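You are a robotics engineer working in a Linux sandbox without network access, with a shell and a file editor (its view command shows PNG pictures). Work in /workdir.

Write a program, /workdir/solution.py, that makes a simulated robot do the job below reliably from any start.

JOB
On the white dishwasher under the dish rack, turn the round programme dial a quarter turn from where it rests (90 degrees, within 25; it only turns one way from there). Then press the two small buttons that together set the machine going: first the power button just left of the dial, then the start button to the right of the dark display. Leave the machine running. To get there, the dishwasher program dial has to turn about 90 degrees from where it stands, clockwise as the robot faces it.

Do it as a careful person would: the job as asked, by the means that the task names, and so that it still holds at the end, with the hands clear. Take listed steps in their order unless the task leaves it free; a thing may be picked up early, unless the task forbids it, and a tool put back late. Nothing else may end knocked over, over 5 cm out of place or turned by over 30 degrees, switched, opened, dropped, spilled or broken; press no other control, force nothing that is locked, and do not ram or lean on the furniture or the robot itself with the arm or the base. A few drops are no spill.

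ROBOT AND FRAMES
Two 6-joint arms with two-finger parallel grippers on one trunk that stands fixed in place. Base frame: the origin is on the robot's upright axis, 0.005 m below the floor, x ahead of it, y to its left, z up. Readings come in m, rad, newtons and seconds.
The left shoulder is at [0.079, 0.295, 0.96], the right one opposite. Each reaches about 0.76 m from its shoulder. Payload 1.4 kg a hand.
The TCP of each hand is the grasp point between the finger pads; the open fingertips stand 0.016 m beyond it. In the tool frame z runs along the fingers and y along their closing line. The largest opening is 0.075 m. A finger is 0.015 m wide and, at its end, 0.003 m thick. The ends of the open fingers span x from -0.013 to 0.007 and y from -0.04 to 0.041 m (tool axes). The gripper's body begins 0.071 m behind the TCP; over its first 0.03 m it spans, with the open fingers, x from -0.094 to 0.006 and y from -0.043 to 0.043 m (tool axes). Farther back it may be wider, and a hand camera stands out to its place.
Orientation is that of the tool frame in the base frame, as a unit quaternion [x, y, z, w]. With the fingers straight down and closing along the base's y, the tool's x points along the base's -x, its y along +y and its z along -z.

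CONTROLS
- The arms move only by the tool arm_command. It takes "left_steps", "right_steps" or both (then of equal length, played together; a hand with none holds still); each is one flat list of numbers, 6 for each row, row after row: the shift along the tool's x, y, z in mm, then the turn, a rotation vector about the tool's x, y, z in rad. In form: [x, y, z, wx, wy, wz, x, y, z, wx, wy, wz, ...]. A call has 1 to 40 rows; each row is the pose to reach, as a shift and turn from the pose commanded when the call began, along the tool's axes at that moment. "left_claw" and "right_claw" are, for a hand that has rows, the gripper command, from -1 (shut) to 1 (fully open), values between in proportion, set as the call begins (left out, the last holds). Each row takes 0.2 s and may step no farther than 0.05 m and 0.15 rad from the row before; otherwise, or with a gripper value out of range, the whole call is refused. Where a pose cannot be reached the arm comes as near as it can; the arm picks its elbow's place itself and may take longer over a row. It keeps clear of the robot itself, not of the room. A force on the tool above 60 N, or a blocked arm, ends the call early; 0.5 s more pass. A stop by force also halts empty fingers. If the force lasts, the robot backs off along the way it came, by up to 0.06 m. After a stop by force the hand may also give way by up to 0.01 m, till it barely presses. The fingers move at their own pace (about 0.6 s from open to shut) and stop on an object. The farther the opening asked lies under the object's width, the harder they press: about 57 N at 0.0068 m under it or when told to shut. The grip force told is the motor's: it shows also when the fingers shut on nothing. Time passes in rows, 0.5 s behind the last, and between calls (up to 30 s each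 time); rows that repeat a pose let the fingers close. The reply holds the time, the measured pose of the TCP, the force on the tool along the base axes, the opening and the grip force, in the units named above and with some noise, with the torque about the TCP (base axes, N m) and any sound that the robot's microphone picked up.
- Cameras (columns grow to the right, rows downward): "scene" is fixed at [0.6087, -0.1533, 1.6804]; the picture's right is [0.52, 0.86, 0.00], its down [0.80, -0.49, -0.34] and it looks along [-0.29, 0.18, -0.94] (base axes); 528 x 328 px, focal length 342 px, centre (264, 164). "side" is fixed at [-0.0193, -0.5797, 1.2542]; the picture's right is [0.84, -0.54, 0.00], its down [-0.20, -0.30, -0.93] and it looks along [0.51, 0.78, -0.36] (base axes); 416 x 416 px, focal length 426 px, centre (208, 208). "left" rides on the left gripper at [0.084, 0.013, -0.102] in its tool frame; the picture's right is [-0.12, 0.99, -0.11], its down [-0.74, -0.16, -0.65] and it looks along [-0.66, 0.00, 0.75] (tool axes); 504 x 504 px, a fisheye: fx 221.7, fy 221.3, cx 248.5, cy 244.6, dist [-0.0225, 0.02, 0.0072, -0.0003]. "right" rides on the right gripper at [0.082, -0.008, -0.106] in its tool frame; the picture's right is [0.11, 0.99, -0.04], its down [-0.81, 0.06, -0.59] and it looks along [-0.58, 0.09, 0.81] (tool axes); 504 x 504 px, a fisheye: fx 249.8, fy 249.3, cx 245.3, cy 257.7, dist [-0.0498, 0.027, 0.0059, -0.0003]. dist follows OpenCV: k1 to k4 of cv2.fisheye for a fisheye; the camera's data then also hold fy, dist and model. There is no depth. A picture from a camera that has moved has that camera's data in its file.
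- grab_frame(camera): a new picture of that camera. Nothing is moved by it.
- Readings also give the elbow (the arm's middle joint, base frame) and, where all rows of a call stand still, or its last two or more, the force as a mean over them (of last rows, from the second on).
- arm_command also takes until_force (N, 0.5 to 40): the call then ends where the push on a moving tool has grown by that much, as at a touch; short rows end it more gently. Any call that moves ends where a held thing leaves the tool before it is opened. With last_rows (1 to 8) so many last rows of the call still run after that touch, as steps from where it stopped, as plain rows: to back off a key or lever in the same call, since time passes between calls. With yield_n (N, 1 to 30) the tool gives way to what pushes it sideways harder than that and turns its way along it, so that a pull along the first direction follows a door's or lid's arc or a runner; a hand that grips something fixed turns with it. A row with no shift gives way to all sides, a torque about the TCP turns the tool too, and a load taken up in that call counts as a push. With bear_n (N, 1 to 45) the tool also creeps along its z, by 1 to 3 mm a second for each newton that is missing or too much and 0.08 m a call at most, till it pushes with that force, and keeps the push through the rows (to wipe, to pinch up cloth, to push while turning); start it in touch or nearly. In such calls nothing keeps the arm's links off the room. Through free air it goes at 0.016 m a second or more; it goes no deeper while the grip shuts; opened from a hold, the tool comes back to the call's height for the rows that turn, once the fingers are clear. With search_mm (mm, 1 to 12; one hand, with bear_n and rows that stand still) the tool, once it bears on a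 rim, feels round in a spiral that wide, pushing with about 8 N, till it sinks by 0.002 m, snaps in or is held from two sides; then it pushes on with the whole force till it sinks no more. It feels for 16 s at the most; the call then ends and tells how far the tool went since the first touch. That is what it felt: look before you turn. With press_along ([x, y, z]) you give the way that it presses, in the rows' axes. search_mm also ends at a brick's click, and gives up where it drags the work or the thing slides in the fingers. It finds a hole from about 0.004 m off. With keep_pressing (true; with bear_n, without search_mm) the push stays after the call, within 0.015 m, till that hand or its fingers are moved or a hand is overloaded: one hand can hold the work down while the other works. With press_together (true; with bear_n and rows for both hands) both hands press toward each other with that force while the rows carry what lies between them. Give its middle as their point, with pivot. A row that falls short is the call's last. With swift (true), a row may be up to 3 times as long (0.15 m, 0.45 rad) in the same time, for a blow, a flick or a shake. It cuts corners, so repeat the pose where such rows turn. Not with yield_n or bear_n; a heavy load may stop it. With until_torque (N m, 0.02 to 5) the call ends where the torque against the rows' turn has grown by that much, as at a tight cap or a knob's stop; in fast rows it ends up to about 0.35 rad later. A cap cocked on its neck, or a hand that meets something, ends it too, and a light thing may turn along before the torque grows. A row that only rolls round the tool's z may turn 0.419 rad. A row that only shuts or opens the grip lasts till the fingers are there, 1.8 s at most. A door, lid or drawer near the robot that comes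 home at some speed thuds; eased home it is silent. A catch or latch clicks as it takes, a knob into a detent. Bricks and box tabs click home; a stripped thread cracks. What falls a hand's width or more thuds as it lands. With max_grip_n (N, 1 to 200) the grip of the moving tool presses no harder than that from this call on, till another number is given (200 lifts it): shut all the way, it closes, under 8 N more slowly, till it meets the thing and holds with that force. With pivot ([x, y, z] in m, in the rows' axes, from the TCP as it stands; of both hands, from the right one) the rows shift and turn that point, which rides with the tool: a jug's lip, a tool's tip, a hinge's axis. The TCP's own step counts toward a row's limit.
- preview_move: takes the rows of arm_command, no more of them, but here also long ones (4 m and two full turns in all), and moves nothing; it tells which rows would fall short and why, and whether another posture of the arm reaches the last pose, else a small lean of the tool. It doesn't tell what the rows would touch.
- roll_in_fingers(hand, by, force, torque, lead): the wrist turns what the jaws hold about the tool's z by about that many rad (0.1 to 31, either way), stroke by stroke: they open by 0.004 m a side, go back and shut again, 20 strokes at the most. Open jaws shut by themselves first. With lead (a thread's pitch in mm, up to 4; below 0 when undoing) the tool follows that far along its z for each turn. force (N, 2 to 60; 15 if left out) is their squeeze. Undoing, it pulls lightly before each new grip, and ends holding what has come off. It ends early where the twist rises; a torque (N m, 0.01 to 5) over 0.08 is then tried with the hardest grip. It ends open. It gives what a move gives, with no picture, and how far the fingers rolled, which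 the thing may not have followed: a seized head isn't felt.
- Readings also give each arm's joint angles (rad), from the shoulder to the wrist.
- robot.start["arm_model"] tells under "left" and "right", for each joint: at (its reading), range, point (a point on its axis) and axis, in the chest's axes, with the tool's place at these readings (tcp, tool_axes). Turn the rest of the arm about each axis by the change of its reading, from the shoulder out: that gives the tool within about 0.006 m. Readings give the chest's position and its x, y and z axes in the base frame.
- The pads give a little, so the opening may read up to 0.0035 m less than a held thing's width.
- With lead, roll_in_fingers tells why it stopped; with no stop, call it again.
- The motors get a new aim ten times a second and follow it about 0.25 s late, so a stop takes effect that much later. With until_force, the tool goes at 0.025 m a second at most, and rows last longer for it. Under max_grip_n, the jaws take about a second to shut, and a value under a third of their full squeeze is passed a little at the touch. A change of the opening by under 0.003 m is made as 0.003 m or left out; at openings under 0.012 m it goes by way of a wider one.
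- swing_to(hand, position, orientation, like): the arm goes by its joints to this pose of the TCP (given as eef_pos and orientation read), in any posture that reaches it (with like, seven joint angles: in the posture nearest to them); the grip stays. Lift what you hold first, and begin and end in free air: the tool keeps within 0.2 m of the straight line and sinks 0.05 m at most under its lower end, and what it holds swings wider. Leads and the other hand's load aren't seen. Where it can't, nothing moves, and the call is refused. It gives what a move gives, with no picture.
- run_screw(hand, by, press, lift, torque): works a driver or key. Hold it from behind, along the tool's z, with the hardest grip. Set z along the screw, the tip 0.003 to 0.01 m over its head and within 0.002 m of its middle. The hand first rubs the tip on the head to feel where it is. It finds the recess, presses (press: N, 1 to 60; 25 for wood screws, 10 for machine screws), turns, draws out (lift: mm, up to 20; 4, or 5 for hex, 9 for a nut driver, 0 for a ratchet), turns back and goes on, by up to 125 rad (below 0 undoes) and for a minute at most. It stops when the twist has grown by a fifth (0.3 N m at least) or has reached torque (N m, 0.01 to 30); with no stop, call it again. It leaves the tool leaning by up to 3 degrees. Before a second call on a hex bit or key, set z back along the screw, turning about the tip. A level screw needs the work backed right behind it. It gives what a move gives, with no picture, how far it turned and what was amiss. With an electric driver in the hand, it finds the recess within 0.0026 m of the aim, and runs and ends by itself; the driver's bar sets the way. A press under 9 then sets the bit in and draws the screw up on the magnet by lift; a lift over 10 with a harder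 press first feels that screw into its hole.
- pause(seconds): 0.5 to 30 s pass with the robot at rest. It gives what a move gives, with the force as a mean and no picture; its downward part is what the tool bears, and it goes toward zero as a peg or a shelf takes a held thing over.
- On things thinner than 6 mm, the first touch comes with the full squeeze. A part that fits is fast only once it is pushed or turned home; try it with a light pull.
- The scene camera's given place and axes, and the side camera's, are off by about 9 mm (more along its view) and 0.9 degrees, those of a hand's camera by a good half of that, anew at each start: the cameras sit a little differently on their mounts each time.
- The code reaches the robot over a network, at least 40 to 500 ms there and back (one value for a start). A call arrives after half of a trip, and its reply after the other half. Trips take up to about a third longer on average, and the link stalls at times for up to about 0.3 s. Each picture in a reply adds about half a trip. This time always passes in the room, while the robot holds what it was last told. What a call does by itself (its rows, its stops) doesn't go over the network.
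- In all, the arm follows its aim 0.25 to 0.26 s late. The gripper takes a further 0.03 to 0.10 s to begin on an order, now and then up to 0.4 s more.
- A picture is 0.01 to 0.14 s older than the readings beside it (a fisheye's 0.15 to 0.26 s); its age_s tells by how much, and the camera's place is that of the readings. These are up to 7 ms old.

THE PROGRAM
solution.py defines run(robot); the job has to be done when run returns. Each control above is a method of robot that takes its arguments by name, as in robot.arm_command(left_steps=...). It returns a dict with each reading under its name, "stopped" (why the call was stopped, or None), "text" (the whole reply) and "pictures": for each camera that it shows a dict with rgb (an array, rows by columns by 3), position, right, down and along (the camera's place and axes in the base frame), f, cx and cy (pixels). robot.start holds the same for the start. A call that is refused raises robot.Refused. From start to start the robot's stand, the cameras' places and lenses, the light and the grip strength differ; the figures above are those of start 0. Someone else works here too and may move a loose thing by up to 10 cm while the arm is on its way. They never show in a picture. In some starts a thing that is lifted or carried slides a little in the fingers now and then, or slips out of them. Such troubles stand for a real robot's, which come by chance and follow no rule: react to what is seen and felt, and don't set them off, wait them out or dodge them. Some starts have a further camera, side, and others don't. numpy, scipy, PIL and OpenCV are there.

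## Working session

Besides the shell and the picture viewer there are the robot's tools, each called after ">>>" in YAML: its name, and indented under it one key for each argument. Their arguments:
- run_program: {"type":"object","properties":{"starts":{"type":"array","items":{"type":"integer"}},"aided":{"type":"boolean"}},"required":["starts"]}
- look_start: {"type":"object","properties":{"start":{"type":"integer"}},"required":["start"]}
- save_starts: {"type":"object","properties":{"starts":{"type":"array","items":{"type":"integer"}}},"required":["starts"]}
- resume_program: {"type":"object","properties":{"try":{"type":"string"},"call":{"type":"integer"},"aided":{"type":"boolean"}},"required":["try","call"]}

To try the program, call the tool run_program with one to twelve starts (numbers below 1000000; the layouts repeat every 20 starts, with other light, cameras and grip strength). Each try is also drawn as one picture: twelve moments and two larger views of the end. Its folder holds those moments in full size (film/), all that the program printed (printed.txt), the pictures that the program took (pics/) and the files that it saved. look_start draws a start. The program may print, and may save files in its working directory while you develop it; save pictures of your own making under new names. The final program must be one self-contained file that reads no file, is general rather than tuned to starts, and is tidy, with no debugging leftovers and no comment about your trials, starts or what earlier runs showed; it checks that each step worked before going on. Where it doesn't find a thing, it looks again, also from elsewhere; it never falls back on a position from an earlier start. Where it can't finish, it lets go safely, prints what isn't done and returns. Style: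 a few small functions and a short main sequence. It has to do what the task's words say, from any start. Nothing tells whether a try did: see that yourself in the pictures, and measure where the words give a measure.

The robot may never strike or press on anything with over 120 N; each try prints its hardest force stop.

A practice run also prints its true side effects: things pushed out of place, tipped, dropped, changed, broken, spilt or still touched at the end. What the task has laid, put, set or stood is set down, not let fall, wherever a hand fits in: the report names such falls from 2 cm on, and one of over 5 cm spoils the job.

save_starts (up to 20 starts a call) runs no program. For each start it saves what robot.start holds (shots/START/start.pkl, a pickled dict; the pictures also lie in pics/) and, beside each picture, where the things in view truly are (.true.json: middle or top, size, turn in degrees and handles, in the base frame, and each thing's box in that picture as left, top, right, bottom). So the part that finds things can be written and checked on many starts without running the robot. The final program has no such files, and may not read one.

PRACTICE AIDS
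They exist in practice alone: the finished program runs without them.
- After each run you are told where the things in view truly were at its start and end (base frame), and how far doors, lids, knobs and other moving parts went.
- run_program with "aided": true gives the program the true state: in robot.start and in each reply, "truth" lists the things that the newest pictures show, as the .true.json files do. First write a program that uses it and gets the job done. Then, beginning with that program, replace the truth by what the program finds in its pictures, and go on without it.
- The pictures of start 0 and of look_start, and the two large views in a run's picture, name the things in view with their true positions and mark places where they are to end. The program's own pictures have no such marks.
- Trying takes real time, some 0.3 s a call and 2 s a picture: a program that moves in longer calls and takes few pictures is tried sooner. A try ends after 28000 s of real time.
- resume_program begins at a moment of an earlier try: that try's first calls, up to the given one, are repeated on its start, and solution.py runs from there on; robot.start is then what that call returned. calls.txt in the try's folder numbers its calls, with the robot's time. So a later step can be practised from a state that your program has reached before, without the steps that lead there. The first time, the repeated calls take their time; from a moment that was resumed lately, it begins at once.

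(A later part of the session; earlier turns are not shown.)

View /workdir/my/z.png

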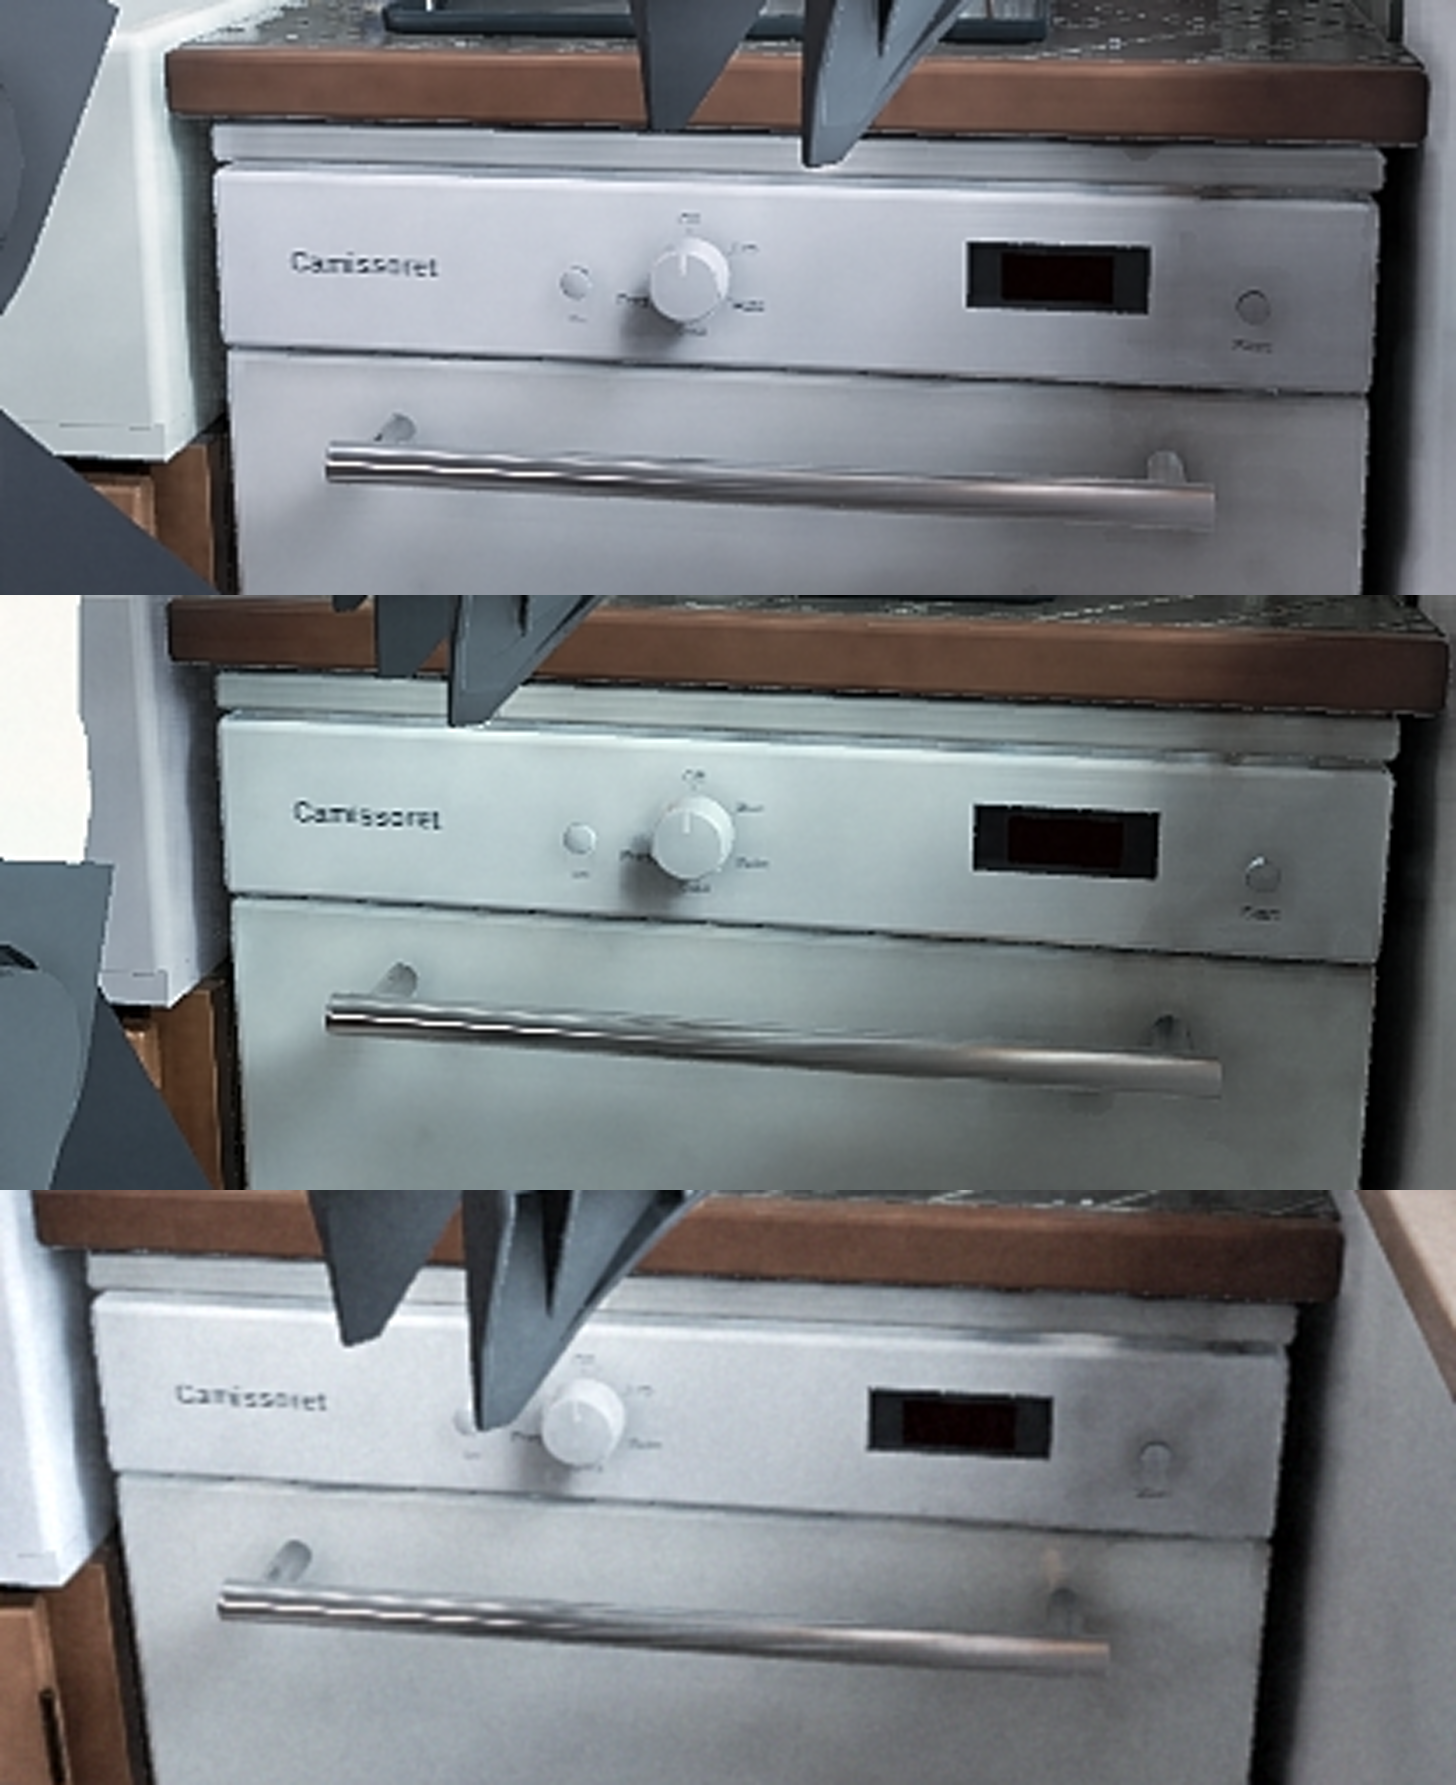

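View /workdir/my/z2.png

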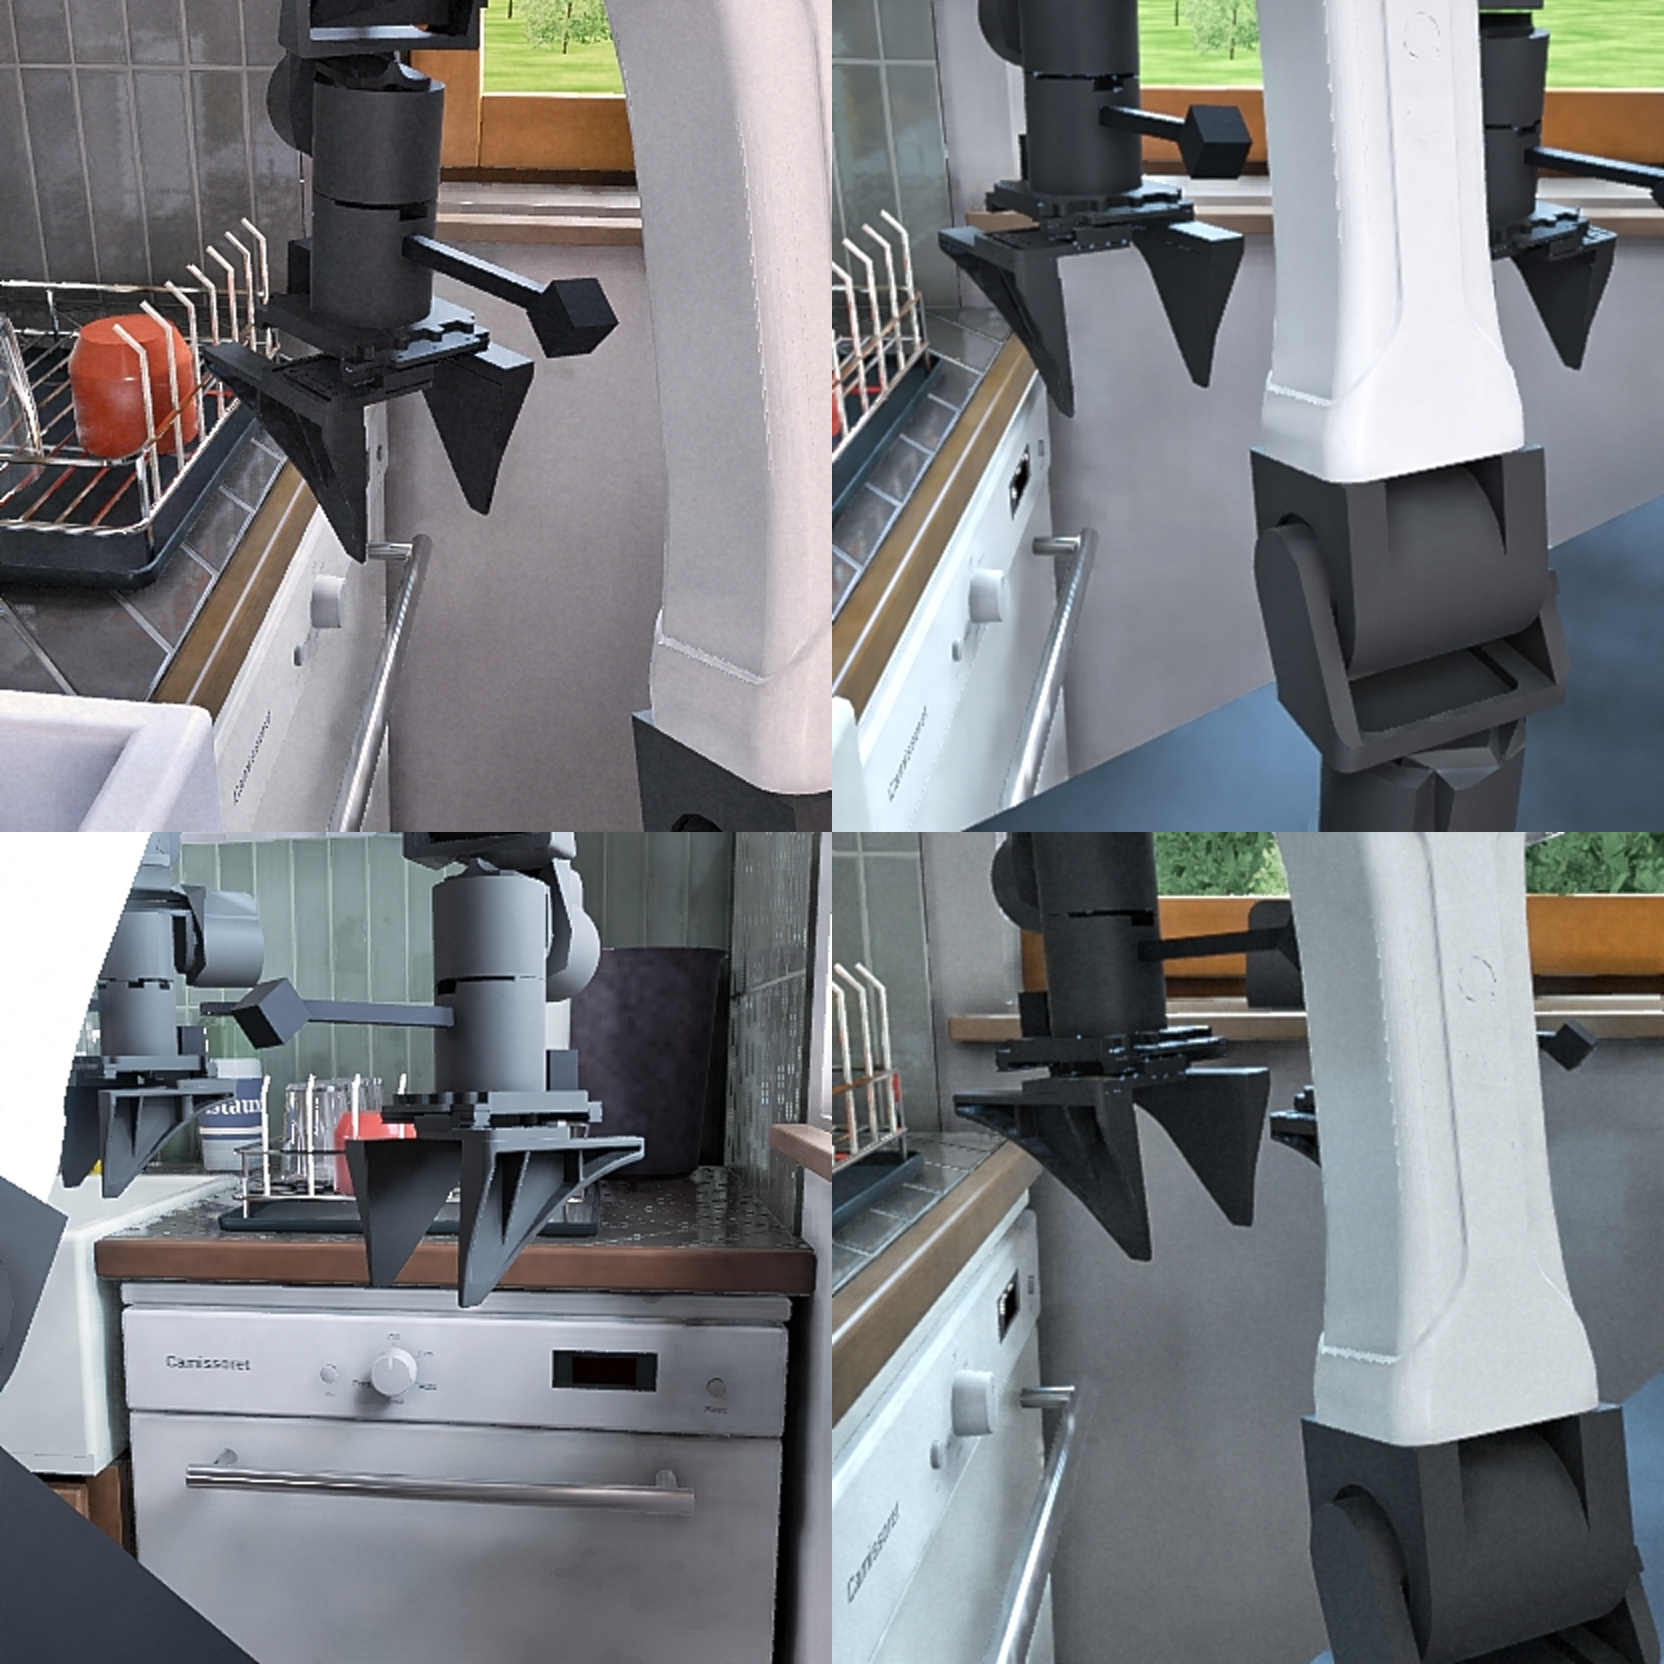

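```bash
cd /workdir && cat > my/kin.py <<'E'
import pickle,json,glob,numpy as np
from scipy.spatial.transform import Rotation as Rot
from scipy.optimize import least_squares
def load(s):
    d=pickle.load(open(f'/workdir/shots/{s}/start.pkl','rb'))
    T={}
    for f in glob.glob(f'/workdir/shots/{s}/pics/*.true.json'):
        for t in json.load(open(f))['things']: T[t['name']]=t
    return d,T
def fk(m,q,pts=False):
    R=np.eye(3);t=np.zeros(3);P=[]
    for a,p,q0,qi in zip(m['axis'],m['point'],m['at'],q):
        a=np.array(a);p=np.array(p)
        P.append(R@p+t+[0,0,.96])
        r=Rot.from_rotvec(a*(qi-q0)).as_matrix()
        t=t+R@(p-r@p);R=R@r
    out=R@np.array(m['tcp'])+t+[0,0,.96],R@np.array(m['tool_axes']).T
    return out+(np.array(P),) if pts else out
def ik(m,p,R,q0=None):
    idx=[0,1,3,4,5,6];rg=np.array(m['range'])[idx]
    def f(x):
        q=np.zeros(7);q[idx]=x
        a,b=fk(m,q)
        return np.r_[a-p,0.2*Rot.from_matrix(b@R.T).as_rotvec()]
    x0=np.array(m['at'] if q0 is None else q0)[idx]
    r=least_squares(f,np.clip(x0,rg[:,0]+1e-3,rg[:,1]-1e-3),bounds=(rg[:,0],rg[:,1]))
    q=np.zeros(7);q[idx]=r.x
    return q,np.linalg.norm(r.fun)
def facing(yaw,pitch,roll=0):
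    z=np.array([np.cos(yaw)*np.cos(pitch),np.sin(yaw)*np.cos(pitch),-np.sin(pitch)])
    y=np.array([-np.sin(yaw),np.cos(yaw),0])
    return np.c_[np.cross(y,z),y,z]@Rot.from_rotvec([0,0,roll]).as_matrix()
E
cd my && python3 -c "
from kin import *
np.set_printoptions(precision=3,suppress=True,linewidth=200)
for s in range(20):
    d,T=load(s);m=d['arm_model']['right']
    D=T['dishwasher program dial'];P=T['dishwasher power button'];S=T.get('dishwasher start button')
    n=np.array(D['axis']);n/=np.linalg.norm(n);yaw=np.arctan2(n[1],n[0])
    if S:
        v=np.array(S['centre'])-P['centre']; yaw=np.arctan2(v[0],-v[1]); n=np.array([np.cos(yaw),np.sin(yaw),0])
    r=np.array([n[1],-n[0],0]);pv=np.array(D['pivot'])
    B=np.array([r,[0,0,1],n])
    sc=(pv[2]-.005)/.785
    print(s,'yaw %.1f'%np.degrees(yaw),'z',pv[2],'P',B@(P['centre']-pv),'S',B@(S['centre']-pv) if S else None, 'base',B@([.06,-.3,.96]-pv),'lh',B@(d['left_eef_pos']-pv),'rh',B@(d['right_eef_pos']-pv))
for s in (0,1,4,11,12,2):
    d,T=load(s);m=d['arm_model']['right']
    D=T['dishwasher program dial'];n=np.array(D['axis']);n/=np.linalg.norm(n);yaw=np.arctan2(n[1],n[0]);r=np.array([n[1],-n[0],0]);pv=np.array(D['pivot']);sc=(pv[2]-.005)/.785
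    B=np.array([r,[0,0,1],n])
    for name,p,R in [('dial0',pv-.022*n,facing(yaw,0,0)),('dial-45',pv-.022*n,facing(yaw,0,-.8)),('dial45',pv-.022*n,facing(yaw,0,.8)),('dial90',pv-.022*n,facing(yaw,0,1.57)),('pre',pv-.1*n,facing(yaw,0,0)),('pre2',pv-.2*n,facing(yaw,0,0)),('start',pv+r*.29*sc-.02*n,facing(yaw,0,0)),('start15',pv+r*.29*sc-.02*n,facing(yaw-.26,.26,0))]:
        q,e=ik(m,p,R);P=fk(m,q,True)[2]
        print(s,name,q,'%.4f'%e,'elbow',B@(P[3]-pv),'wrist',B@(P[4]-pv),P[4])
"
```

```text
0 yaw 39.3 z 0.842 P [-0.064 -0.007 -0.003] S [ 0.302 -0.007 -0.003] base [ 0.08   0.118 -0.617] lh [-0.142  0.11  -0.083] rh [ 0.037  0.171 -0.324]
1 yaw 40.1 z 0.844 P [-0.064 -0.006 -0.002] S None base [ 0.082  0.116 -0.67 ] lh [-0.428  0.116  0.065] rh [ 0.036  0.144 -0.367]
2 yaw 40.5 z 0.728 P [-0.056 -0.006 -0.002] S None base [-0.017  0.232 -0.632] lh [-0.187  0.178 -0.1  ] rh [ 0.12   0.226 -0.328]
3 yaw 38.5 z 0.741 P [-0.057 -0.005 -0.002] S None base [-0.01   0.219 -0.61 ] lh [-0.462  0.163  0.117] rh [ 0.017  0.219 -0.323]
4 yaw 43.6 z 0.744 P [-0.057 -0.006 -0.002] S [ 0.267 -0.006 -0.002] base [-0.011  0.216 -0.715] lh [-0.208  0.18  -0.122] rh [ 0.078  0.163 -0.367]
5 yaw 47.0 z 0.753 P [-0.058 -0.006 -0.002] S None base [ 0.01   0.207 -0.689] lh [-0.134  0.207 -0.129] rh [-0.006  0.225 -0.37 ]
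6 yaw 48.1 z 0.813 P [-0.062 -0.006 -0.002] S [ 0.294 -0.006 -0.002] base [-0.011  0.147 -0.676] lh [-0.414  0.149  0.117] rh [ 0.107  0.111 -0.338]
7 yaw 50.3 z 0.814 P [-0.063 -0.007 -0.003] S None base [ 0.044  0.146 -0.701] lh [-0.366  0.176  0.02 ] rh [ 0.021  0.111 -0.341]
8 yaw 42.2 z 0.732 P [-0.057 -0.006 -0.002] S [ 0.267 -0.006 -0.002] base [ 0.03   0.228 -0.7  ] lh [-0.129  0.17  -0.082] rh [ 0.03   0.184 -0.337]
9 yaw 51.7 z 0.796 P [-0.062 -0.006 -0.002] S [ 0.29  -0.006 -0.002] base [-0.038  0.164 -0.667] lh [-0.136  0.143 -0.098] rh [-0.031  0.171 -0.341]
10 yaw 44.4 z 0.752 P [-0.058 -0.006 -0.002] S [ 0.269 -0.006 -0.002] base [-0.016  0.208 -0.671] lh [-0.163  0.153 -0.123] rh [ 0.028  0.213 -0.361]
11 yaw 51.5 z 0.708 P [-0.055 -0.006 -0.002] S None base [ 0.021  0.252 -0.696] lh [-0.17   0.167 -0.107] rh [ 0.074  0.145 -0.33 ]
12 yaw 51.1 z 0.718 P [-0.055 -0.005 -0.002] S None base [-0.007  0.242 -0.712] lh [-0.134  0.217 -0.135] rh [-0.02   0.183 -0.36 ]
13 yaw 39.5 z 0.835 P [-0.064 -0.006 -0.003] S [ 0.302 -0.006 -0.003] base [ 0.03   0.125 -0.631] lh [-0.16   0.165 -0.162] rh [ 0.046  0.111 -0.318]
14 yaw 43.2 z 0.818 P [-0.064 -0.007 -0.002] S [ 0.293 -0.007 -0.002] base [ 0.03   0.142 -0.702] lh [-0.427  0.199 -0.033] rh [ 0.051  0.13  -0.362]
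15 yaw 51.1 z 0.799 P [-0.062 -0.007 -0.003] S [ 0.288 -0.007 -0.003] base [-0.022  0.161 -0.685] lh [-0.128  0.185 -0.117] rh [ 0.039  0.111 -0.337]
16 yaw 44.7 z 0.826 P [-0.064 -0.006 -0.002] S [ 0.299 -0.006 -0.002] base [-0.015  0.134 -0.678] lh [-0.182  0.153 -0.125] rh [-0.04   0.159 -0.366]
17 yaw 50.5 z 0.798 P [-0.063 -0.006 -0.002] S [ 0.29  -0.006 -0.002] base [ 0.015  0.162 -0.703] lh [-0.139  0.2   -0.123] rh [ 0.058  0.111 -0.327]
18 yaw 51.8 z 0.743 P [-0.058 -0.006 -0.002] S [ 0.269 -0.006 -0.002] base [-0.004  0.217 -0.71 ] lh [-0.149  0.155 -0.126] rh [ 0.06   0.154 -0.36 ]
19 yaw 39.5 z 0.753 P [-0.057 -0.006 -0.002] S [ 0.268 -0.006 -0.002] base [ 0.036  0.207 -0.622] lh [-0.12   0.193 -0.098] rh [ 0.048  0.23  -0.301]
0 dial0 [ 0.871  0.983  0.     1.891 -1.303  1.756  0.   ] 0.0000 elbow [ 0.036  0.264 -0.382] wrist [ 0.014  0.044 -0.261] [ 0.294 -0.023  0.886]
0 dial-45 [ 0.941  1.04   0.     1.839 -1.308  1.826 -0.8  ] 0.0000 elbow [ 0.018  0.252 -0.378] wrist [-0.013  0.031 -0.26 ] [ 0.278 -0.002  0.873]
0 dial45 [ 0.799  1.019  0.     1.899 -1.347  1.684  0.8  ] 0.0000 elbow [ 0.053  0.256 -0.374] wrist [ 0.04   0.031 -0.262] [ 0.31  -0.044  0.873]
0 dial90 [ 0.77   1.123  0.     1.858 -1.41   1.655  1.57 ] 0.0000 elbow [ 0.059  0.232 -0.36 ] wrist [ 0.05   0.    -0.262] [ 0.316 -0.052  0.842]
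0 pre [ 0.911  0.862  0.     2.253 -1.536  1.796  0.002] 0.0018 elbow [ 0.031  0.29  -0.402] wrist [ 0.016  0.046 -0.338] [ 0.236 -0.073  0.888]
0 pre2 [ 0.998  0.604  0.     2.639 -1.536  1.895  0.04 ] 0.0289 elbow [ 0.028  0.335 -0.456] wrist [ 0.017  0.085 -0.422] [ 0.171 -0.128  0.927]
0 start [ 0.197  1.093  0.     1.604 -1.126  1.082  0.   ] 0.0000 elbow [ 0.2    0.239 -0.393] wrist [ 0.274  0.044 -0.252] [ 0.466 -0.219  0.886]
0 start15 [ 0.288  0.939  0.     1.609 -0.715  1.437 -0.036] 0.0000 elbow [ 0.171  0.274 -0.403] wrist [ 0.243  0.104 -0.23 ] [ 0.463 -0.181  0.946]
1 dial0 [ 0.868  1.089  0.     1.603 -1.121  1.739  0.   ] 0.0000 elbow [ 0.039  0.238 -0.42 ] wrist [ 0.012  0.044 -0.261] [0.328 0.016 0.888]
1 dial-45 [ 0.931  1.144  0.     1.548 -1.122  1.801 -0.8  ] 0.0000 elbow [ 0.022  0.225 -0.417] wrist [-0.015  0.031 -0.26 ] [0.311 0.037 0.875]
1 dial45 [ 0.803  1.119  0.     1.612 -1.16   1.674  0.8  ] 0.0000 elbow [ 0.055  0.231 -0.414] wrist [ 0.039  0.031 -0.262] [ 0.345 -0.005  0.875]
1 dial90 [ 0.778  1.213  0.     1.572 -1.214  1.649  1.57 ] 0.0000 elbow [ 0.061  0.209 -0.404] wrist [ 0.05   0.    -0.262] [ 0.352 -0.013  0.844]
1 pre [ 0.899  0.934  0.     2.016 -1.379  1.77   0.   ] 0.0000 elbow [ 0.036  0.273 -0.442] wrist [ 0.015  0.044 -0.339] [ 0.27  -0.035  0.888]
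1 pre2 [ 0.963  0.735  0.     2.442 -1.536  1.839  0.017] 0.0150 elbow [ 0.03   0.312 -0.48 ] wrist [ 0.017  0.065 -0.43 ] [ 0.202 -0.096  0.909]
1 start [ 0.259  1.221  0.     1.29  -0.941  1.13   0.   ] 0.0000 elbow [ 0.196  0.207 -0.428] wrist [ 0.278  0.044 -0.253] [ 0.506 -0.182  0.888]
1 start15 [ 0.341  1.092  0.     1.275 -0.535  1.475 -0.025] 0.0000 elbow [ 0.171  0.238 -0.432] wrist [ 0.246  0.104 -0.231] [ 0.502 -0.143  0.948]
4 dial0 [ 0.739  1.513  0.     1.135 -1.077  1.546  0.   ] 0.0000 elbow [-0.006  0.231 -0.431] wrist [-0.002  0.044 -0.262] [0.394 0.005 0.788]
4 dial-45 [ 0.799  1.563  0.     1.087 -1.078  1.606 -0.8  ] 0.0000 elbow [-0.023  0.218 -0.431] wrist [-0.029  0.031 -0.262] [0.376 0.025 0.775]
4 dial45 [ 0.68   1.568  0.     1.073 -1.07   1.486  0.8  ] 0.0000 elbow [ 0.011  0.217 -0.432] wrist [ 0.025  0.031 -0.262] [ 0.413 -0.015  0.775]
4 dial90 [ 0.656  1.696  0.     0.927 -1.053  1.463  1.57 ] 0.0000 elbow [ 0.017  0.183 -0.434] wrist [ 0.036  0.    -0.262] [ 0.421 -0.022  0.744]
4 pre [ 0.735  1.339  0.     1.645 -1.414  1.542  0.   ] 0.0000 elbow [-0.005  0.277 -0.438] wrist [-0.002  0.044 -0.34 ] [ 0.338 -0.049  0.788]
4 pre2 [ 0.726  1.123  0.     2.115 -1.536  1.53  -0.004] 0.0293 elbow [-0.003  0.33  -0.457] wrist [-0.002  0.081 -0.421] [ 0.28  -0.105  0.825]
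4 start [ 0.276  1.892  0.     0.24  -0.545  1.11  -0.015] 0.0175 elbow [ 0.114  0.133 -0.476] wrist [ 0.226  0.053 -0.264] [ 0.551 -0.161  0.797]
4 start15 [ 0.342  1.79   0.     0.24  -0.205  1.419 -0.042] 0.0074 elbow [ 0.101  0.159 -0.461] wrist [ 0.201  0.104 -0.237] [ 0.554 -0.124  0.848]
11 dial0 [ 0.94   1.592  0.     1.151 -1.172  1.612 -0.   ] 0.0000 elbow [ 0.009  0.247 -0.413] wrist [ 0.003  0.044 -0.262] [0.316 0.051 0.752]
11 dial-45 [ 1.002  1.651  0.     1.076 -1.157  1.674 -0.8  ] 0.0000 elbow [-0.008  0.231 -0.415] wrist [-0.024  0.031 -0.262] [0.295 0.068 0.739]
11 dial45 [ 0.878  1.643  0.     1.098 -1.171  1.55   0.8  ] 0.0000 elbow [ 0.027  0.233 -0.413] wrist [ 0.03   0.031 -0.262] [0.337 0.034 0.739]
11 dial90 [ 0.854  1.775  0.     0.94  -1.145  1.525  1.57 ] 0.0000 elbow [ 0.033  0.199 -0.418] wrist [ 0.041  0.    -0.262] [0.346 0.027 0.708]
11 pre [ 0.948  1.446  0.     1.636 -1.511  1.619 -0.   ] 0.0000 elbow [ 0.007  0.285 -0.415] wrist [ 0.003  0.044 -0.34 ] [ 0.268 -0.01   0.752]
11 pre2 [ 0.965  1.202  0.     2.097 -1.536  1.643  0.012] 0.0428 elbow [ 0.003  0.347 -0.431] wrist [ 0.002  0.096 -0.41 ] [ 0.224 -0.064  0.804]
11 start [ 0.461  1.88   0.     0.462 -0.771  1.133 -0.   ] 0.0000 elbow [ 0.136  0.172 -0.45 ] wrist [ 0.228  0.044 -0.253] [ 0.498 -0.082  0.752]
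11 start15 [ 0.539  1.619  0.     0.756 -0.543  1.474 -0.026] 0.0000 elbow [ 0.121  0.239 -0.431] wrist [ 0.196  0.104 -0.231] [ 0.487 -0.045  0.812]
12 dial0 [ 0.877  1.6    0.     1.065 -1.095  1.557 -0.   ] 0.0000 elbow [-0.003  0.234 -0.428] wrist [-0.001  0.044 -0.262] [0.347 0.046 0.762]
12 dial-45 [ 0.937  1.655  0.     1.003 -1.088  1.617 -0.8  ] 0.0000 elbow [-0.02   0.22  -0.429] wrist [-0.028  0.031 -0.262] [0.326 0.063 0.749]
12 dial45 [ 0.817  1.659  0.     0.995 -1.083  1.496  0.8  ] 0.0000 elbow [ 0.014  0.219 -0.43 ] wrist [ 0.026  0.031 -0.262] [0.369 0.029 0.749]
12 dial90 [ 0.794  1.801  0.     0.814 -1.045  1.473  1.57 ] 0.0000 elbow [ 0.02   0.182 -0.436] wrist [ 0.037 -0.    -0.262] [0.377 0.022 0.718]
12 pre [ 0.875  1.428  0.     1.588 -1.446  1.554 -0.   ] 0.0000 elbow [-0.003  0.28  -0.43 ] wrist [-0.001  0.044 -0.34 ] [ 0.298 -0.015  0.762]
12 pre2 [ 0.869  1.202  0.     2.062 -1.536  1.547 -0.003] 0.0351 elbow [-0.002  0.337 -0.446] wrist [-0.001  0.087 -0.416] [ 0.251 -0.074  0.805]
12 start [ 0.423  1.943  0.     0.24  -0.591  1.129 -0.016] 0.0173 elbow [ 0.113  0.146 -0.474] wrist [ 0.219  0.055 -0.265] [ 0.517 -0.094  0.773]
12 start15 [ 0.491  1.84   0.     0.24  -0.253  1.437 -0.037] 0.0053 elbow [ 0.1    0.172 -0.459] wrist [ 0.195  0.105 -0.235] [ 0.517 -0.056  0.823]
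2 dial0 [ 0.67   1.389  0.     1.627 -1.445  1.533 -0.   ] 0.0000 elbow [-0.006  0.28  -0.352] wrist [-0.003  0.044 -0.262] [ 0.35  -0.07   0.772]
2 dial-45 [ 0.741  1.438  0.     1.587 -1.454  1.604 -0.8  ] 0.0000 elbow [-0.026  0.267 -0.35 ] wrist [-0.029  0.031 -0.262] [ 0.333 -0.05   0.759]
2 dial45 [ 0.599  1.441  0.     1.575 -1.444  1.462  0.8  ] 0.0000 elbow [ 0.014  0.266 -0.352] wrist [ 0.024  0.031 -0.262] [ 0.367 -0.09   0.759]
2 dial90 [ 0.572  1.556  0.     1.462 -1.447  1.435  1.57 ] 0.0000 elbow [ 0.022  0.236 -0.35 ] wrist [ 0.034  0.    -0.262] [ 0.374 -0.098  0.728]
2 pre [ 0.661  1.218  0.     2.    -1.536  1.522 -0.005] 0.0249 elbow [-0.004  0.323 -0.364] wrist [-0.002  0.074 -0.323] [ 0.304 -0.11   0.802]
2 pre2 [ 0.64   0.987  0.     2.407 -1.536  1.493 -0.019] 0.0635 elbow [-0.     0.378 -0.392] wrist [-0.001  0.125 -0.395] [ 0.25  -0.158  0.853]
2 start [ 0.141  1.578  0.     1.064 -1.07   1.004 -0.   ] 0.0000 elbow [ 0.136  0.23  -0.392] wrist [ 0.227  0.044 -0.249] [ 0.51  -0.236  0.772]
2 start15 [ 0.224  1.373  0.     1.227 -0.763  1.355 -0.058] 0.0000 elbow [ 0.113  0.284 -0.385] wrist [ 0.196  0.105 -0.228] [ 0.505 -0.198  0.833]
```

>>> save_starts:
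  starts: [24,44,64,32,52,20,21,1004,500012,999984]

```text
shots/24: start.pkl, pics/000_scene.true.json, pics/000_right.true.json, pics/000_left.true.json, pics/000_side.true.json
shots/44: start.pkl, pics/000_scene.true.json, pics/000_right.true.json, pics/000_left.true.json, pics/000_side.true.json
shots/64: start.pkl, pics/000_scene.true.json, pics/000_right.true.json, pics/000_left.true.json, pics/000_side.true.json
shots/32: start.pkl, pics/000_scene.true.json, pics/000_right.true.json, pics/000_left.true.json, pics/000_side.true.json
shots/52: start.pkl, pics/000_scene.true.json, pics/000_right.true.json, pics/000_left.true.json, pics/000_side.true.json
shots/20: start.pkl, pics/000_scene.true.json, pics/000_right.true.json, pics/000_left.true.json, pics/000_side.true.json
shots/21: start.pkl, pics/000_scene.true.json, pics/000_right.true.json, pics/000_left.true.json, pics/000_side.true.json
shots/1004: start.pkl, pics/000_scene.true.json, pics/000_right.true.json, pics/000_left.true.json, pics/000_side.true.json
shots/500012: start.pkl, pics/000_scene.true.json, pics/000_right.true.json, pics/000_left.true.json, pics/000_side.true.json
shots/999984: start.pkl, pics/000_scene.true.json, pics/000_right.true.json, pics/000_left.true.json, pics/000_side.true.json
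```

```bash
cd /workdir/my && python3 -c "
from kin import *
np.set_printoptions(precision=3,suppress=True,linewidth=200)
for s in list(range(20))+[24, 44, 64,1004,999984, 32, 52,500012, 20, 21]:
    d,T=load(s);m=d['arm_model']['right']
    D=T['dishwasher program dial'];P=T['dishwasher power button'];S=T.get('dishwasher start button')
    n=np.array(D['axis']);n/=np.linalg.norm(n)
    r=np.array([n[1],-n[0],0]);pv=np.array(D['pivot'])
    h=np.array(S['handles'][0]) if S else pv+r*.361*pv[2]-.004*n-[0,0,.006]
    v=h-[.06,-.3,.96];rad=np.hypot(*v[:2])-.02
    v2=h-[.06,.3,.96];rad2=np.hypot(*v2[:2])-.02
    print(s,pv,D['axis'],D['now'],h,bool(S),'reachR %.4f reachL %.4f'%(np.hypot(rad,v[2]),np.hypot(rad2,v2[2])),d['left_eef_pos'],d['right_eef_pos'])
"
```

```text
0 [0.487 0.153 0.842] [0.77, 0.63, 0.0] 0.0 [ 0.675 -0.083  0.835] True reachR 0.6444 reachL 0.7155 [0.3325, 0.2101, 0.9523] [0.2597, -0.081, 1.0126]
1 [0.52  0.194 0.844] [0.76, 0.64, 0.0] 0.0 [ 0.713 -0.042  0.838] False reachR 0.6933 reachL 0.7274 [0.2946, 0.5631, 0.9604] [0.2629, -0.0701, 0.9876]
2 [0.551 0.098 0.728] [0.76, 0.65, 0.0] 0.0 [ 0.719 -0.104  0.722] False reachR 0.7084 reachL 0.7897 [0.3538, 0.1754, 0.9061] [0.3793, -0.2061, 0.9538]
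3 [0.544 0.072 0.741] [0.78, 0.62, 0.0] 0.0 [ 0.707 -0.14   0.735] False reachR 0.6848 reachL 0.7951 [0.3482, 0.5064, 0.9041] [0.3013, -0.1425, 0.9596]
4 [0.585 0.185 0.744] [0.72, 0.69, 0.0] 0.0 [ 0.767 -0.011  0.738] True reachR 0.7762 reachL 0.7844 [0.3529, 0.2513, 0.9245] [0.3736, -0.1248, 0.9074]
5 [0.523 0.211 0.753] [0.68, 0.73, 0.0] 0.0 [0.719 0.023 0.747] False reachR 0.7451 reachL 0.7270 [0.3375, 0.2081, 0.9596] [0.2665, -0.0562, 0.9776]
6 [0.52  0.195 0.813] [0.67, 0.74, 0.0] 0.0 [ 0.736 -0.004  0.807] True reachR 0.7341 reachL 0.7373 [0.2907, 0.5586, 0.9623] [0.3732, -0.1281, 0.9236]
7 [0.474 0.267 0.814] [0.64, 0.77, 0.0] 0.0 [0.697 0.076 0.808] False reachR 0.7360 reachL 0.6730 [0.2052, 0.5164, 0.9904] [0.2719, -0.0084, 0.9248]
8 [0.558 0.193 0.732] [0.74, 0.67, 0.0] 0.0 [ 0.735 -0.007  0.726] True reachR 0.7531 reachL 0.7585 [0.4107, 0.2328, 0.9024] [0.3287, -0.0558, 0.9164]
9 [0.503 0.2   0.796] [0.62, 0.78, 0.0] 0.0 [0.728 0.017 0.79 ] True reachR 0.7392 reachL 0.7257 [0.3354, 0.207, 0.9389] [0.2674, -0.0487, 0.9667]
10 [0.551 0.158 0.752] [0.71, 0.7, 0.0] 0.0 [ 0.737 -0.037  0.746] True reachR 0.7380 reachL 0.7667 [0.3486, 0.1883, 0.9053] [0.3125, -0.114, 0.9645]
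11 [0.477 0.258 0.708] [0.62, 0.78, 0.0] 0.0 [0.675 0.096 0.702] False reachR 0.7564 reachL 0.6786 [0.2774, 0.28, 0.8748] [0.3294, -0.0463, 0.8527]
12 [0.513 0.249 0.718] [0.63, 0.78, 0.0] 0.0 [0.712 0.083 0.712] False reachR 0.7769 reachL 0.7119 [0.3235, 0.2282, 0.935] [0.2713, -0.0182, 0.9009]
13 [0.528 0.124 0.835] [0.77, 0.63, 0.0] 0.0 [ 0.717 -0.113  0.829] True reachR 0.6759 reachL 0.7673 [0.3012, 0.1443, 0.9996] [0.312, -0.114, 0.9456]
14 [0.551 0.202 0.818] [0.73, 0.69, 0.0] 0.0 [ 0.749 -0.014  0.811] True reachR 0.7411 reachL 0.7521 [0.2353, 0.4907, 1.0167] [0.3221, -0.083, 0.9484]
15 [0.507 0.219 0.799] [0.63, 0.78, 0.0] 0.0 [0.728 0.035 0.792] True reachR 0.7464 reachL 0.7186 [0.3335, 0.2081, 0.9845] [0.3254, -0.0678, 0.9096]
16 [0.553 0.166 0.826] [0.71, 0.7, 0.0] 0.0 [ 0.761 -0.049  0.82 ] True reachR 0.7380 reachL 0.7758 [0.3357, 0.2074, 0.9789] [0.2648, -0.0628, 0.9846]
17 [0.495 0.252 0.798] [0.64, 0.77, 0.0] 0.0 [0.716 0.064 0.792] True reachR 0.7493 reachL 0.6977 [0.3092, 0.2455, 0.9981] [0.3324, -0.0373, 0.9094]
18 [0.502 0.256 0.743] [0.62, 0.79, 0.0] 0.0 [0.711 0.086 0.737] True reachR 0.7698 reachL 0.7017 [0.3069, 0.2488, 0.8985] [0.3261, -0.0642, 0.897]
19 [0.517 0.123 0.753] [0.77, 0.64, 0.0] 0.0 [ 0.684 -0.086  0.747] True reachR 0.6742 reachL 0.7448 [0.3648, 0.1532, 0.9456] [0.3156, -0.1059, 0.9831]
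24 [0.585 0.185 0.744] [0.72, 0.69, 0.0] 0.0 [ 0.768 -0.012  0.738] False reachR 0.7768 reachL 0.7855 [0.3423, 0.1994, 0.9442] [0.318, -0.0981, 0.963]
44 [0.585 0.185 0.744] [0.72, 0.69, 0.0] 0.0 [ 0.768 -0.012  0.738] False reachR 0.7768 reachL 0.7855 [0.2415, 0.4861, 0.9679] [0.3764, -0.1168, 0.9121]
64 [0.585 0.185 0.744] [0.72, 0.69, 0.0] 0.0 [ 0.767 -0.011  0.738] True reachR 0.7762 reachL 0.7844 [0.3368, 0.2082, 0.9752] [0.324, -0.0756, 0.9348]
1004 [0.585 0.185 0.744] [0.72, 0.69, 0.0] 0.0 [ 0.768 -0.012  0.738] False reachR 0.7768 reachL 0.7855 [0.345, 0.1943, 0.8931] [0.3678, -0.1448, 0.8819]
999984 [0.585 0.185 0.744] [0.72, 0.69, 0.0] 0.0 [ 0.768 -0.012  0.738] False reachR 0.7768 reachL 0.7855 [0.3596, 0.2276, 0.9055] [0.3252, -0.0704, 0.9167]
32 [0.513 0.249 0.718] [0.63, 0.78, 0.0] 0.0 [0.712 0.083 0.712] False reachR 0.7769 reachL 0.7119 [0.3002, 0.2587, 0.9569] [0.2715, -0.0116, 0.9136]
52 [0.513 0.249 0.718] [0.63, 0.78, 0.0] 0.0 [0.712 0.083 0.712] False reachR 0.7769 reachL 0.7119 [0.4076, 0.2808, 0.8667] [0.3294, -0.0462, 0.8851]
500012 [0.513 0.249 0.718] [0.63, 0.78, 0.0] 0.0 [0.712 0.083 0.712] False reachR 0.7769 reachL 0.7119 [0.4105, 0.305, 0.9156] [0.328, -0.054, 0.9128]
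20 [0.487 0.153 0.842] [0.77, 0.63, 0.0] 0.0 [ 0.676 -0.085  0.836] False reachR 0.6449 reachL 0.7174 [0.3377, 0.2017, 0.9521] [0.2625, -0.0709, 1.0108]
21 [0.52  0.194 0.844] [0.76, 0.64, 0.0] 0.0 [ 0.711 -0.039  0.838] True reachR 0.6922 reachL 0.7243 [0.2938, 0.5629, 0.9596] [0.3198, -0.0926, 0.9551]
```

```bash
cd /workdir && cat > my/head.py <<'E'
import pickle
import numpy as np
from scipy.spatial.transform import Rotation as Rot
np.set_printoptions(precision=4,suppress=True,linewidth=200)
LOG=[]
def facing(yaw,pitch,roll=0):
    z=np.array([np.cos(yaw)*np.cos(pitch),np.sin(yaw)*np.cos(pitch),-np.sin(pitch)])
    y=np.array([-np.sin(yaw),np.cos(yaw),0])
    return np.c_[np.cross(y,z),y,z]@Rot.from_rotvec([0,0,roll]).as_matrix()
class Arm:
    def __init__(s,robot,h):
        s.robot=robot;s.h=h;s.r=robot.start;s.p,s.R=s.pose();s.B=np.eye(3);s.o=np.zeros(3)
    def pose(s):
        return np.array(s.r[s.h+'_eef_pos']),Rot.from_quat(s.r[s.h+'_orientation']).as_matrix()
    def rows(s,p,R,step=.025,turn=.12,hold=0):
        d=s.R.T@(p-s.p);w=Rot.from_matrix(s.R.T@R).as_rotvec()
        n=int(max(1,np.ceil(np.linalg.norm(d)/step),np.ceil(np.linalg.norm(w)/turn)))
        return [float(v) for i in list(range(1,n+1))+[n]*hold for v in np.r_[d*1000,w]*i/n]
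    def go(s,p,R=None,claw=None,step=.025,turn=.12,hold=0,tag='',full=False,**kw):
        R=s.R if R is None else R;p=np.array(p,float)
        kw[s.h+'_steps']=s.rows(p,R,step,turn,hold)
        if claw is not None: kw[s.h+'_claw']=claw
        s.r=s.robot.arm_command(**kw);s.p,s.R=p,R
        s.show(tag,full)
        return s.r
    def show(s,tag,full=False):
        a,b=s.pose();r=s.r
        print(tag,'t',r['clock'],'at',s.B@(a-s.o)*1000,'err',(s.B@(a-s.p)*1000).round(1),np.degrees(Rot.from_matrix(s.R.T@b).as_rotvec()).round(1),'F',(s.B@r[s.h+'_wrist_force']).round(1),'T',(s.B@r[s.h+'_ft_torque']).round(2),'w',r[s.h+'_gripper_width'],r[s.h+'_grip_force'],'q',r[s.h+'_joint angles'],r['stopped'],{k:v for k,v in r.items() if k not in s.robot.start},list(r['pictures']))
        if full: print(r['text'])
    def look(s,tag='',cam=None):
        r=s.robot.grab_frame(camera=cam or s.h)
        LOG.append(dict(tag=tag,cam=cam or s.h,pic=r['pictures'][cam or s.h],truth=r.get('truth'),read={k:v for k,v in s.r.items() if k not in('pictures','truth')}))
        pickle.dump(LOG,open('log.pkl','wb'))
        print('look',tag,[(t['name'][11:],t['now']) for t in r.get('truth') or [] if 'now' in t])
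        return r
def truth(robot):
    T={t['name']:t for t in robot.start['truth']}
    D=T['dishwasher program dial'];n=np.array(D['axis']);n/=np.linalg.norm(n)
    return np.array(D['pivot']),n,np.array([n[1],-n[0],0]),np.arctan2(n[1],n[0]),T
E
cat my/head.py > solution.py; cat >> solution.py <<'E'
def run(robot):
    pv,n,r,yaw,T=truth(robot);up=np.array([0,0,1.])
    L=Arm(robot,'left');A=Arm(robot,'right');A.B=np.array([r,up,n]);A.o=pv
    L.go(L.p+[0,0,.08],tag='lup',full=True)
    L.go([.23,.33,1.08],tag='lback')
    print(robot.preview_move(right_steps=A.rows(np.array([.36,-.04,.9]),facing(.78,.6)))['text'])
    A.go([.36,-.04,.9],facing(.78,.6),tag='obs',hold=2)
    x=A.look('obs');print(x['text']);print(list(x))
    A.go(pv-.12*n+.02*up,facing(yaw,.3),tag='mid',hold=2);A.look('mid')
    A.go(pv-.07*n,facing(yaw,.1),tag='pre',hold=2);A.look('pre')
    A.go(pv-.05*n,facing(yaw,0),tag='pre2',hold=2);A.look('pre2')
    A.go(pv-.05*n,facing(yaw,0,-.8),tag='roll',hold=2);A.look('roll')
    A.go(pv-.05*n,facing(yaw,0,.8),tag='roll2',hold=2);A.look('roll2')
    P=np.array(T['dishwasher power button']['handles'][0])
    A.go(P-.06*n,facing(yaw,.1),tag='P',claw=-1,hold=2);A.look('P')
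    A.go(P-.03*n,facing(yaw,.1),tag='P2',hold=2);A.look('P2')
    A.go(P-.07*n,tag='P3')
    S=pv+r*.361*pv[2]-.004*n-[0,0,.006]
    A.go(S-.07*n,facing(yaw-.2,.2),tag='S',hold=2);A.look('S')
    A.go(S-.03*n,tag='S2',hold=2);A.look('S2')
    A.go(S-.1*n,tag='S3')
E
```

```text
(no output)
```

>>> run_program:
  starts: [0]
  aided: true

```text
start 0: the program ran to its end; ended at 37 s after 25 calls; force stops 0; side effects: none; picture: runs/003_start0/film.png
truly, at the start (base frame, m): dishwasher program dial middle [0.477, 0.145, 0.842], turned to 0.0 degrees (shut 0.0, open 240.0); dishwasher power button middle [0.444, 0.201, 0.835], slid to -0.0 (shut 0.0, open 0.002); dishwasher start button middle [0.676, -0.082, 0.835], slid to -0.0 (shut 0.0, open 0.002); red cup middle [0.551, 0.257, 1.042], turned -141.0 degrees; water glass middle [0.564, 0.372, 1.055], turned -141.0 degrees; dish rack middle [0.694, 0.326, 1.042], turned -141.0 degrees; water glass middle [0.643, 0.437, 1.055], turned -141.0 degrees
truly, at the end (base frame, m): dishwasher program dial middle [0.477, 0.145, 0.842], turned to 0.0 degrees (shut 0.0, open 240.0); dishwasher power button middle [0.444, 0.201, 0.835], slid to -0.0 (shut 0.0, open 0.002); dishwasher start button middle [0.676, -0.082, 0.835], slid to -0.0 (shut 0.0, open 0.002); red cup middle [0.551, 0.257, 1.042], turned -141.0 degrees; water glass middle [0.564, 0.372, 1.055], turned -141.0 degrees; water glass middle [0.643, 0.437, 1.055], turned -141.0 degrees; dish rack middle [0.694, 0.326, 1.042], turned -141.0 degrees; dishwasher door middle [0.544, 0.144, 0.508], turned to -0.0 degrees (shut 0.0, open 88.0)
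truly, parts that move: dishwasher program dial turns from 0 (shut) to 240 (open) degrees: 0 at the start, 0 to 0 on the way, 0 at the end; dishwasher power button slides from 0 (shut) to 2 (open) mm: -0 at the start, -0 to -0 on the way, -0 at the end; dishwasher start button slides from 0 (shut) to 2 (open) mm: -0 at the start, -0 to -0 on the way, -0 at the end; dishwasher door turns from 0 (shut) to 88 (open) degrees: -0 at the start, -0 to -0 on the way, -0 at the end
n force': [3.27, -1.24, 1.84], 'right_mean force': [-1.48, -0.36, 3.65], "right joints allow a turn about the tool's z of": [1.222, -2.793]} []
look roll2 [('program dial', 0.0), ('power button', -0.0), ('start button', -0.0), ('door', -0.0)]
P t 24.5 at [-63.5278 -14.7    -67.5383] err [ 1.3 -7.7 -2.5] [-0.1  0.7  0.2] F [ 0.7 -1.5  0.4] T [0.   0.04 0.05] w 0.0 40.2 q [1.038, 0.904, 0.0, 2.009, -1.225, 1.92, 0.045] None {'left_mean force': [3.22, -1.32, 2.11], 'right_mean force': [-0.35, -1.49, -2.44], "right joints allow a turn about the tool's z of": [1.92, -1.222]} []
look P [('program dial', 0.0), ('power button', -0.0), ('start button', -0.0), ('door', -0.0)]
P2 t 26.6 at [-69.1847   1.3    -36.5519] err [-4.3  8.3 -1.5] [-0.2 -0.8  0.8] F [ 0.8  2.2 -3.8] T [ 0.1  -0.04  0.1 ] w 0.0 40.6 q [1.026, 0.929, 0.0, 1.868, -1.136, 1.909, 0.044] None {'left_mean force': [3.48, -1.38, 1.7], 'right_mean force': [-3.08, -3.71, 2.59], "right joints allow a turn about the tool's z of": [1.92, -2.094]} []
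look P2 [('program dial', 0.0), ('power button', -0.0), ('start button', -0.0), ('door', -0.0)]
P3 t 28.4 at [-64.1962 -15.7    -75.7775] err [ 0.7 -8.7 -0.7] [ 0.1  1.  -0. ] F [ 0.5 -4.4  3.7] T [-0.13  0.03 -0.01] w 0.0 40.6 q [1.047, 0.89, 0.0, 2.042, -1.236, 1.93, 0.045] None {"right joints allow a turn about the tool's z of": [1.92, -1.047]} []
S t 32.6 at [302.5399   0.1    -74.1381] err [-1.4  6.1 -0.1] [ 0.3 -0.8  0.1] F [-1.7  2.2 -4.2] T [ 0.04 -0.02 -0.02] w 0.0 40.6 q [0.232, 0.841, 0.0, 1.925, -1.002, 1.328, -0.047] None {'left_mean force': [3.24, -1.33, 2.01], 'right_mean force': [-5.03, -0.99, 3.03], "right joints allow a turn about the tool's z of": [2.094, -1.92]} []
look S [('program dial', 0.0), ('power button', -0.0), ('start button', -0.0), ('door', -0.0)]
S2 t 34.8 at [304.8407   0.4    -35.3206] err [ 0.9  6.4 -1.3] [ 0.2 -0.9 -0.3] F [-1.1  1.4 -4.7] T [ 0.08  0.02 -0.04] w 0.0 40.3 q [0.264, 0.927, 0.0, 1.73, -0.897, 1.356, -0.045] None {'left_mean force': [2.89, -1.37, 1.69], 'right_mean force': [-5.7, -2.27, 3.11], "right joints allow a turn about the tool's z of": [2.094, -1.92]} []
look S2 [('program dial', 0.0), ('power button', -0.0), ('start button', -0.0), ('door', -0.0)]
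S3 t 36.7 at [ 302.9902  -12.1    -104.2239] err [-1.  -6.1 -0.2] [0.3 0.7 0.4] F [ 2.2 -2.4  3.8] T [-0.06 -0.04  0.06] w 0.0 40.3 q [0.199, 0.812, 0.0, 2.044, -1.065, 1.297, -0.054] None {"right joints allow a turn about the tool's z of": [2.094, -1.92]} []
```

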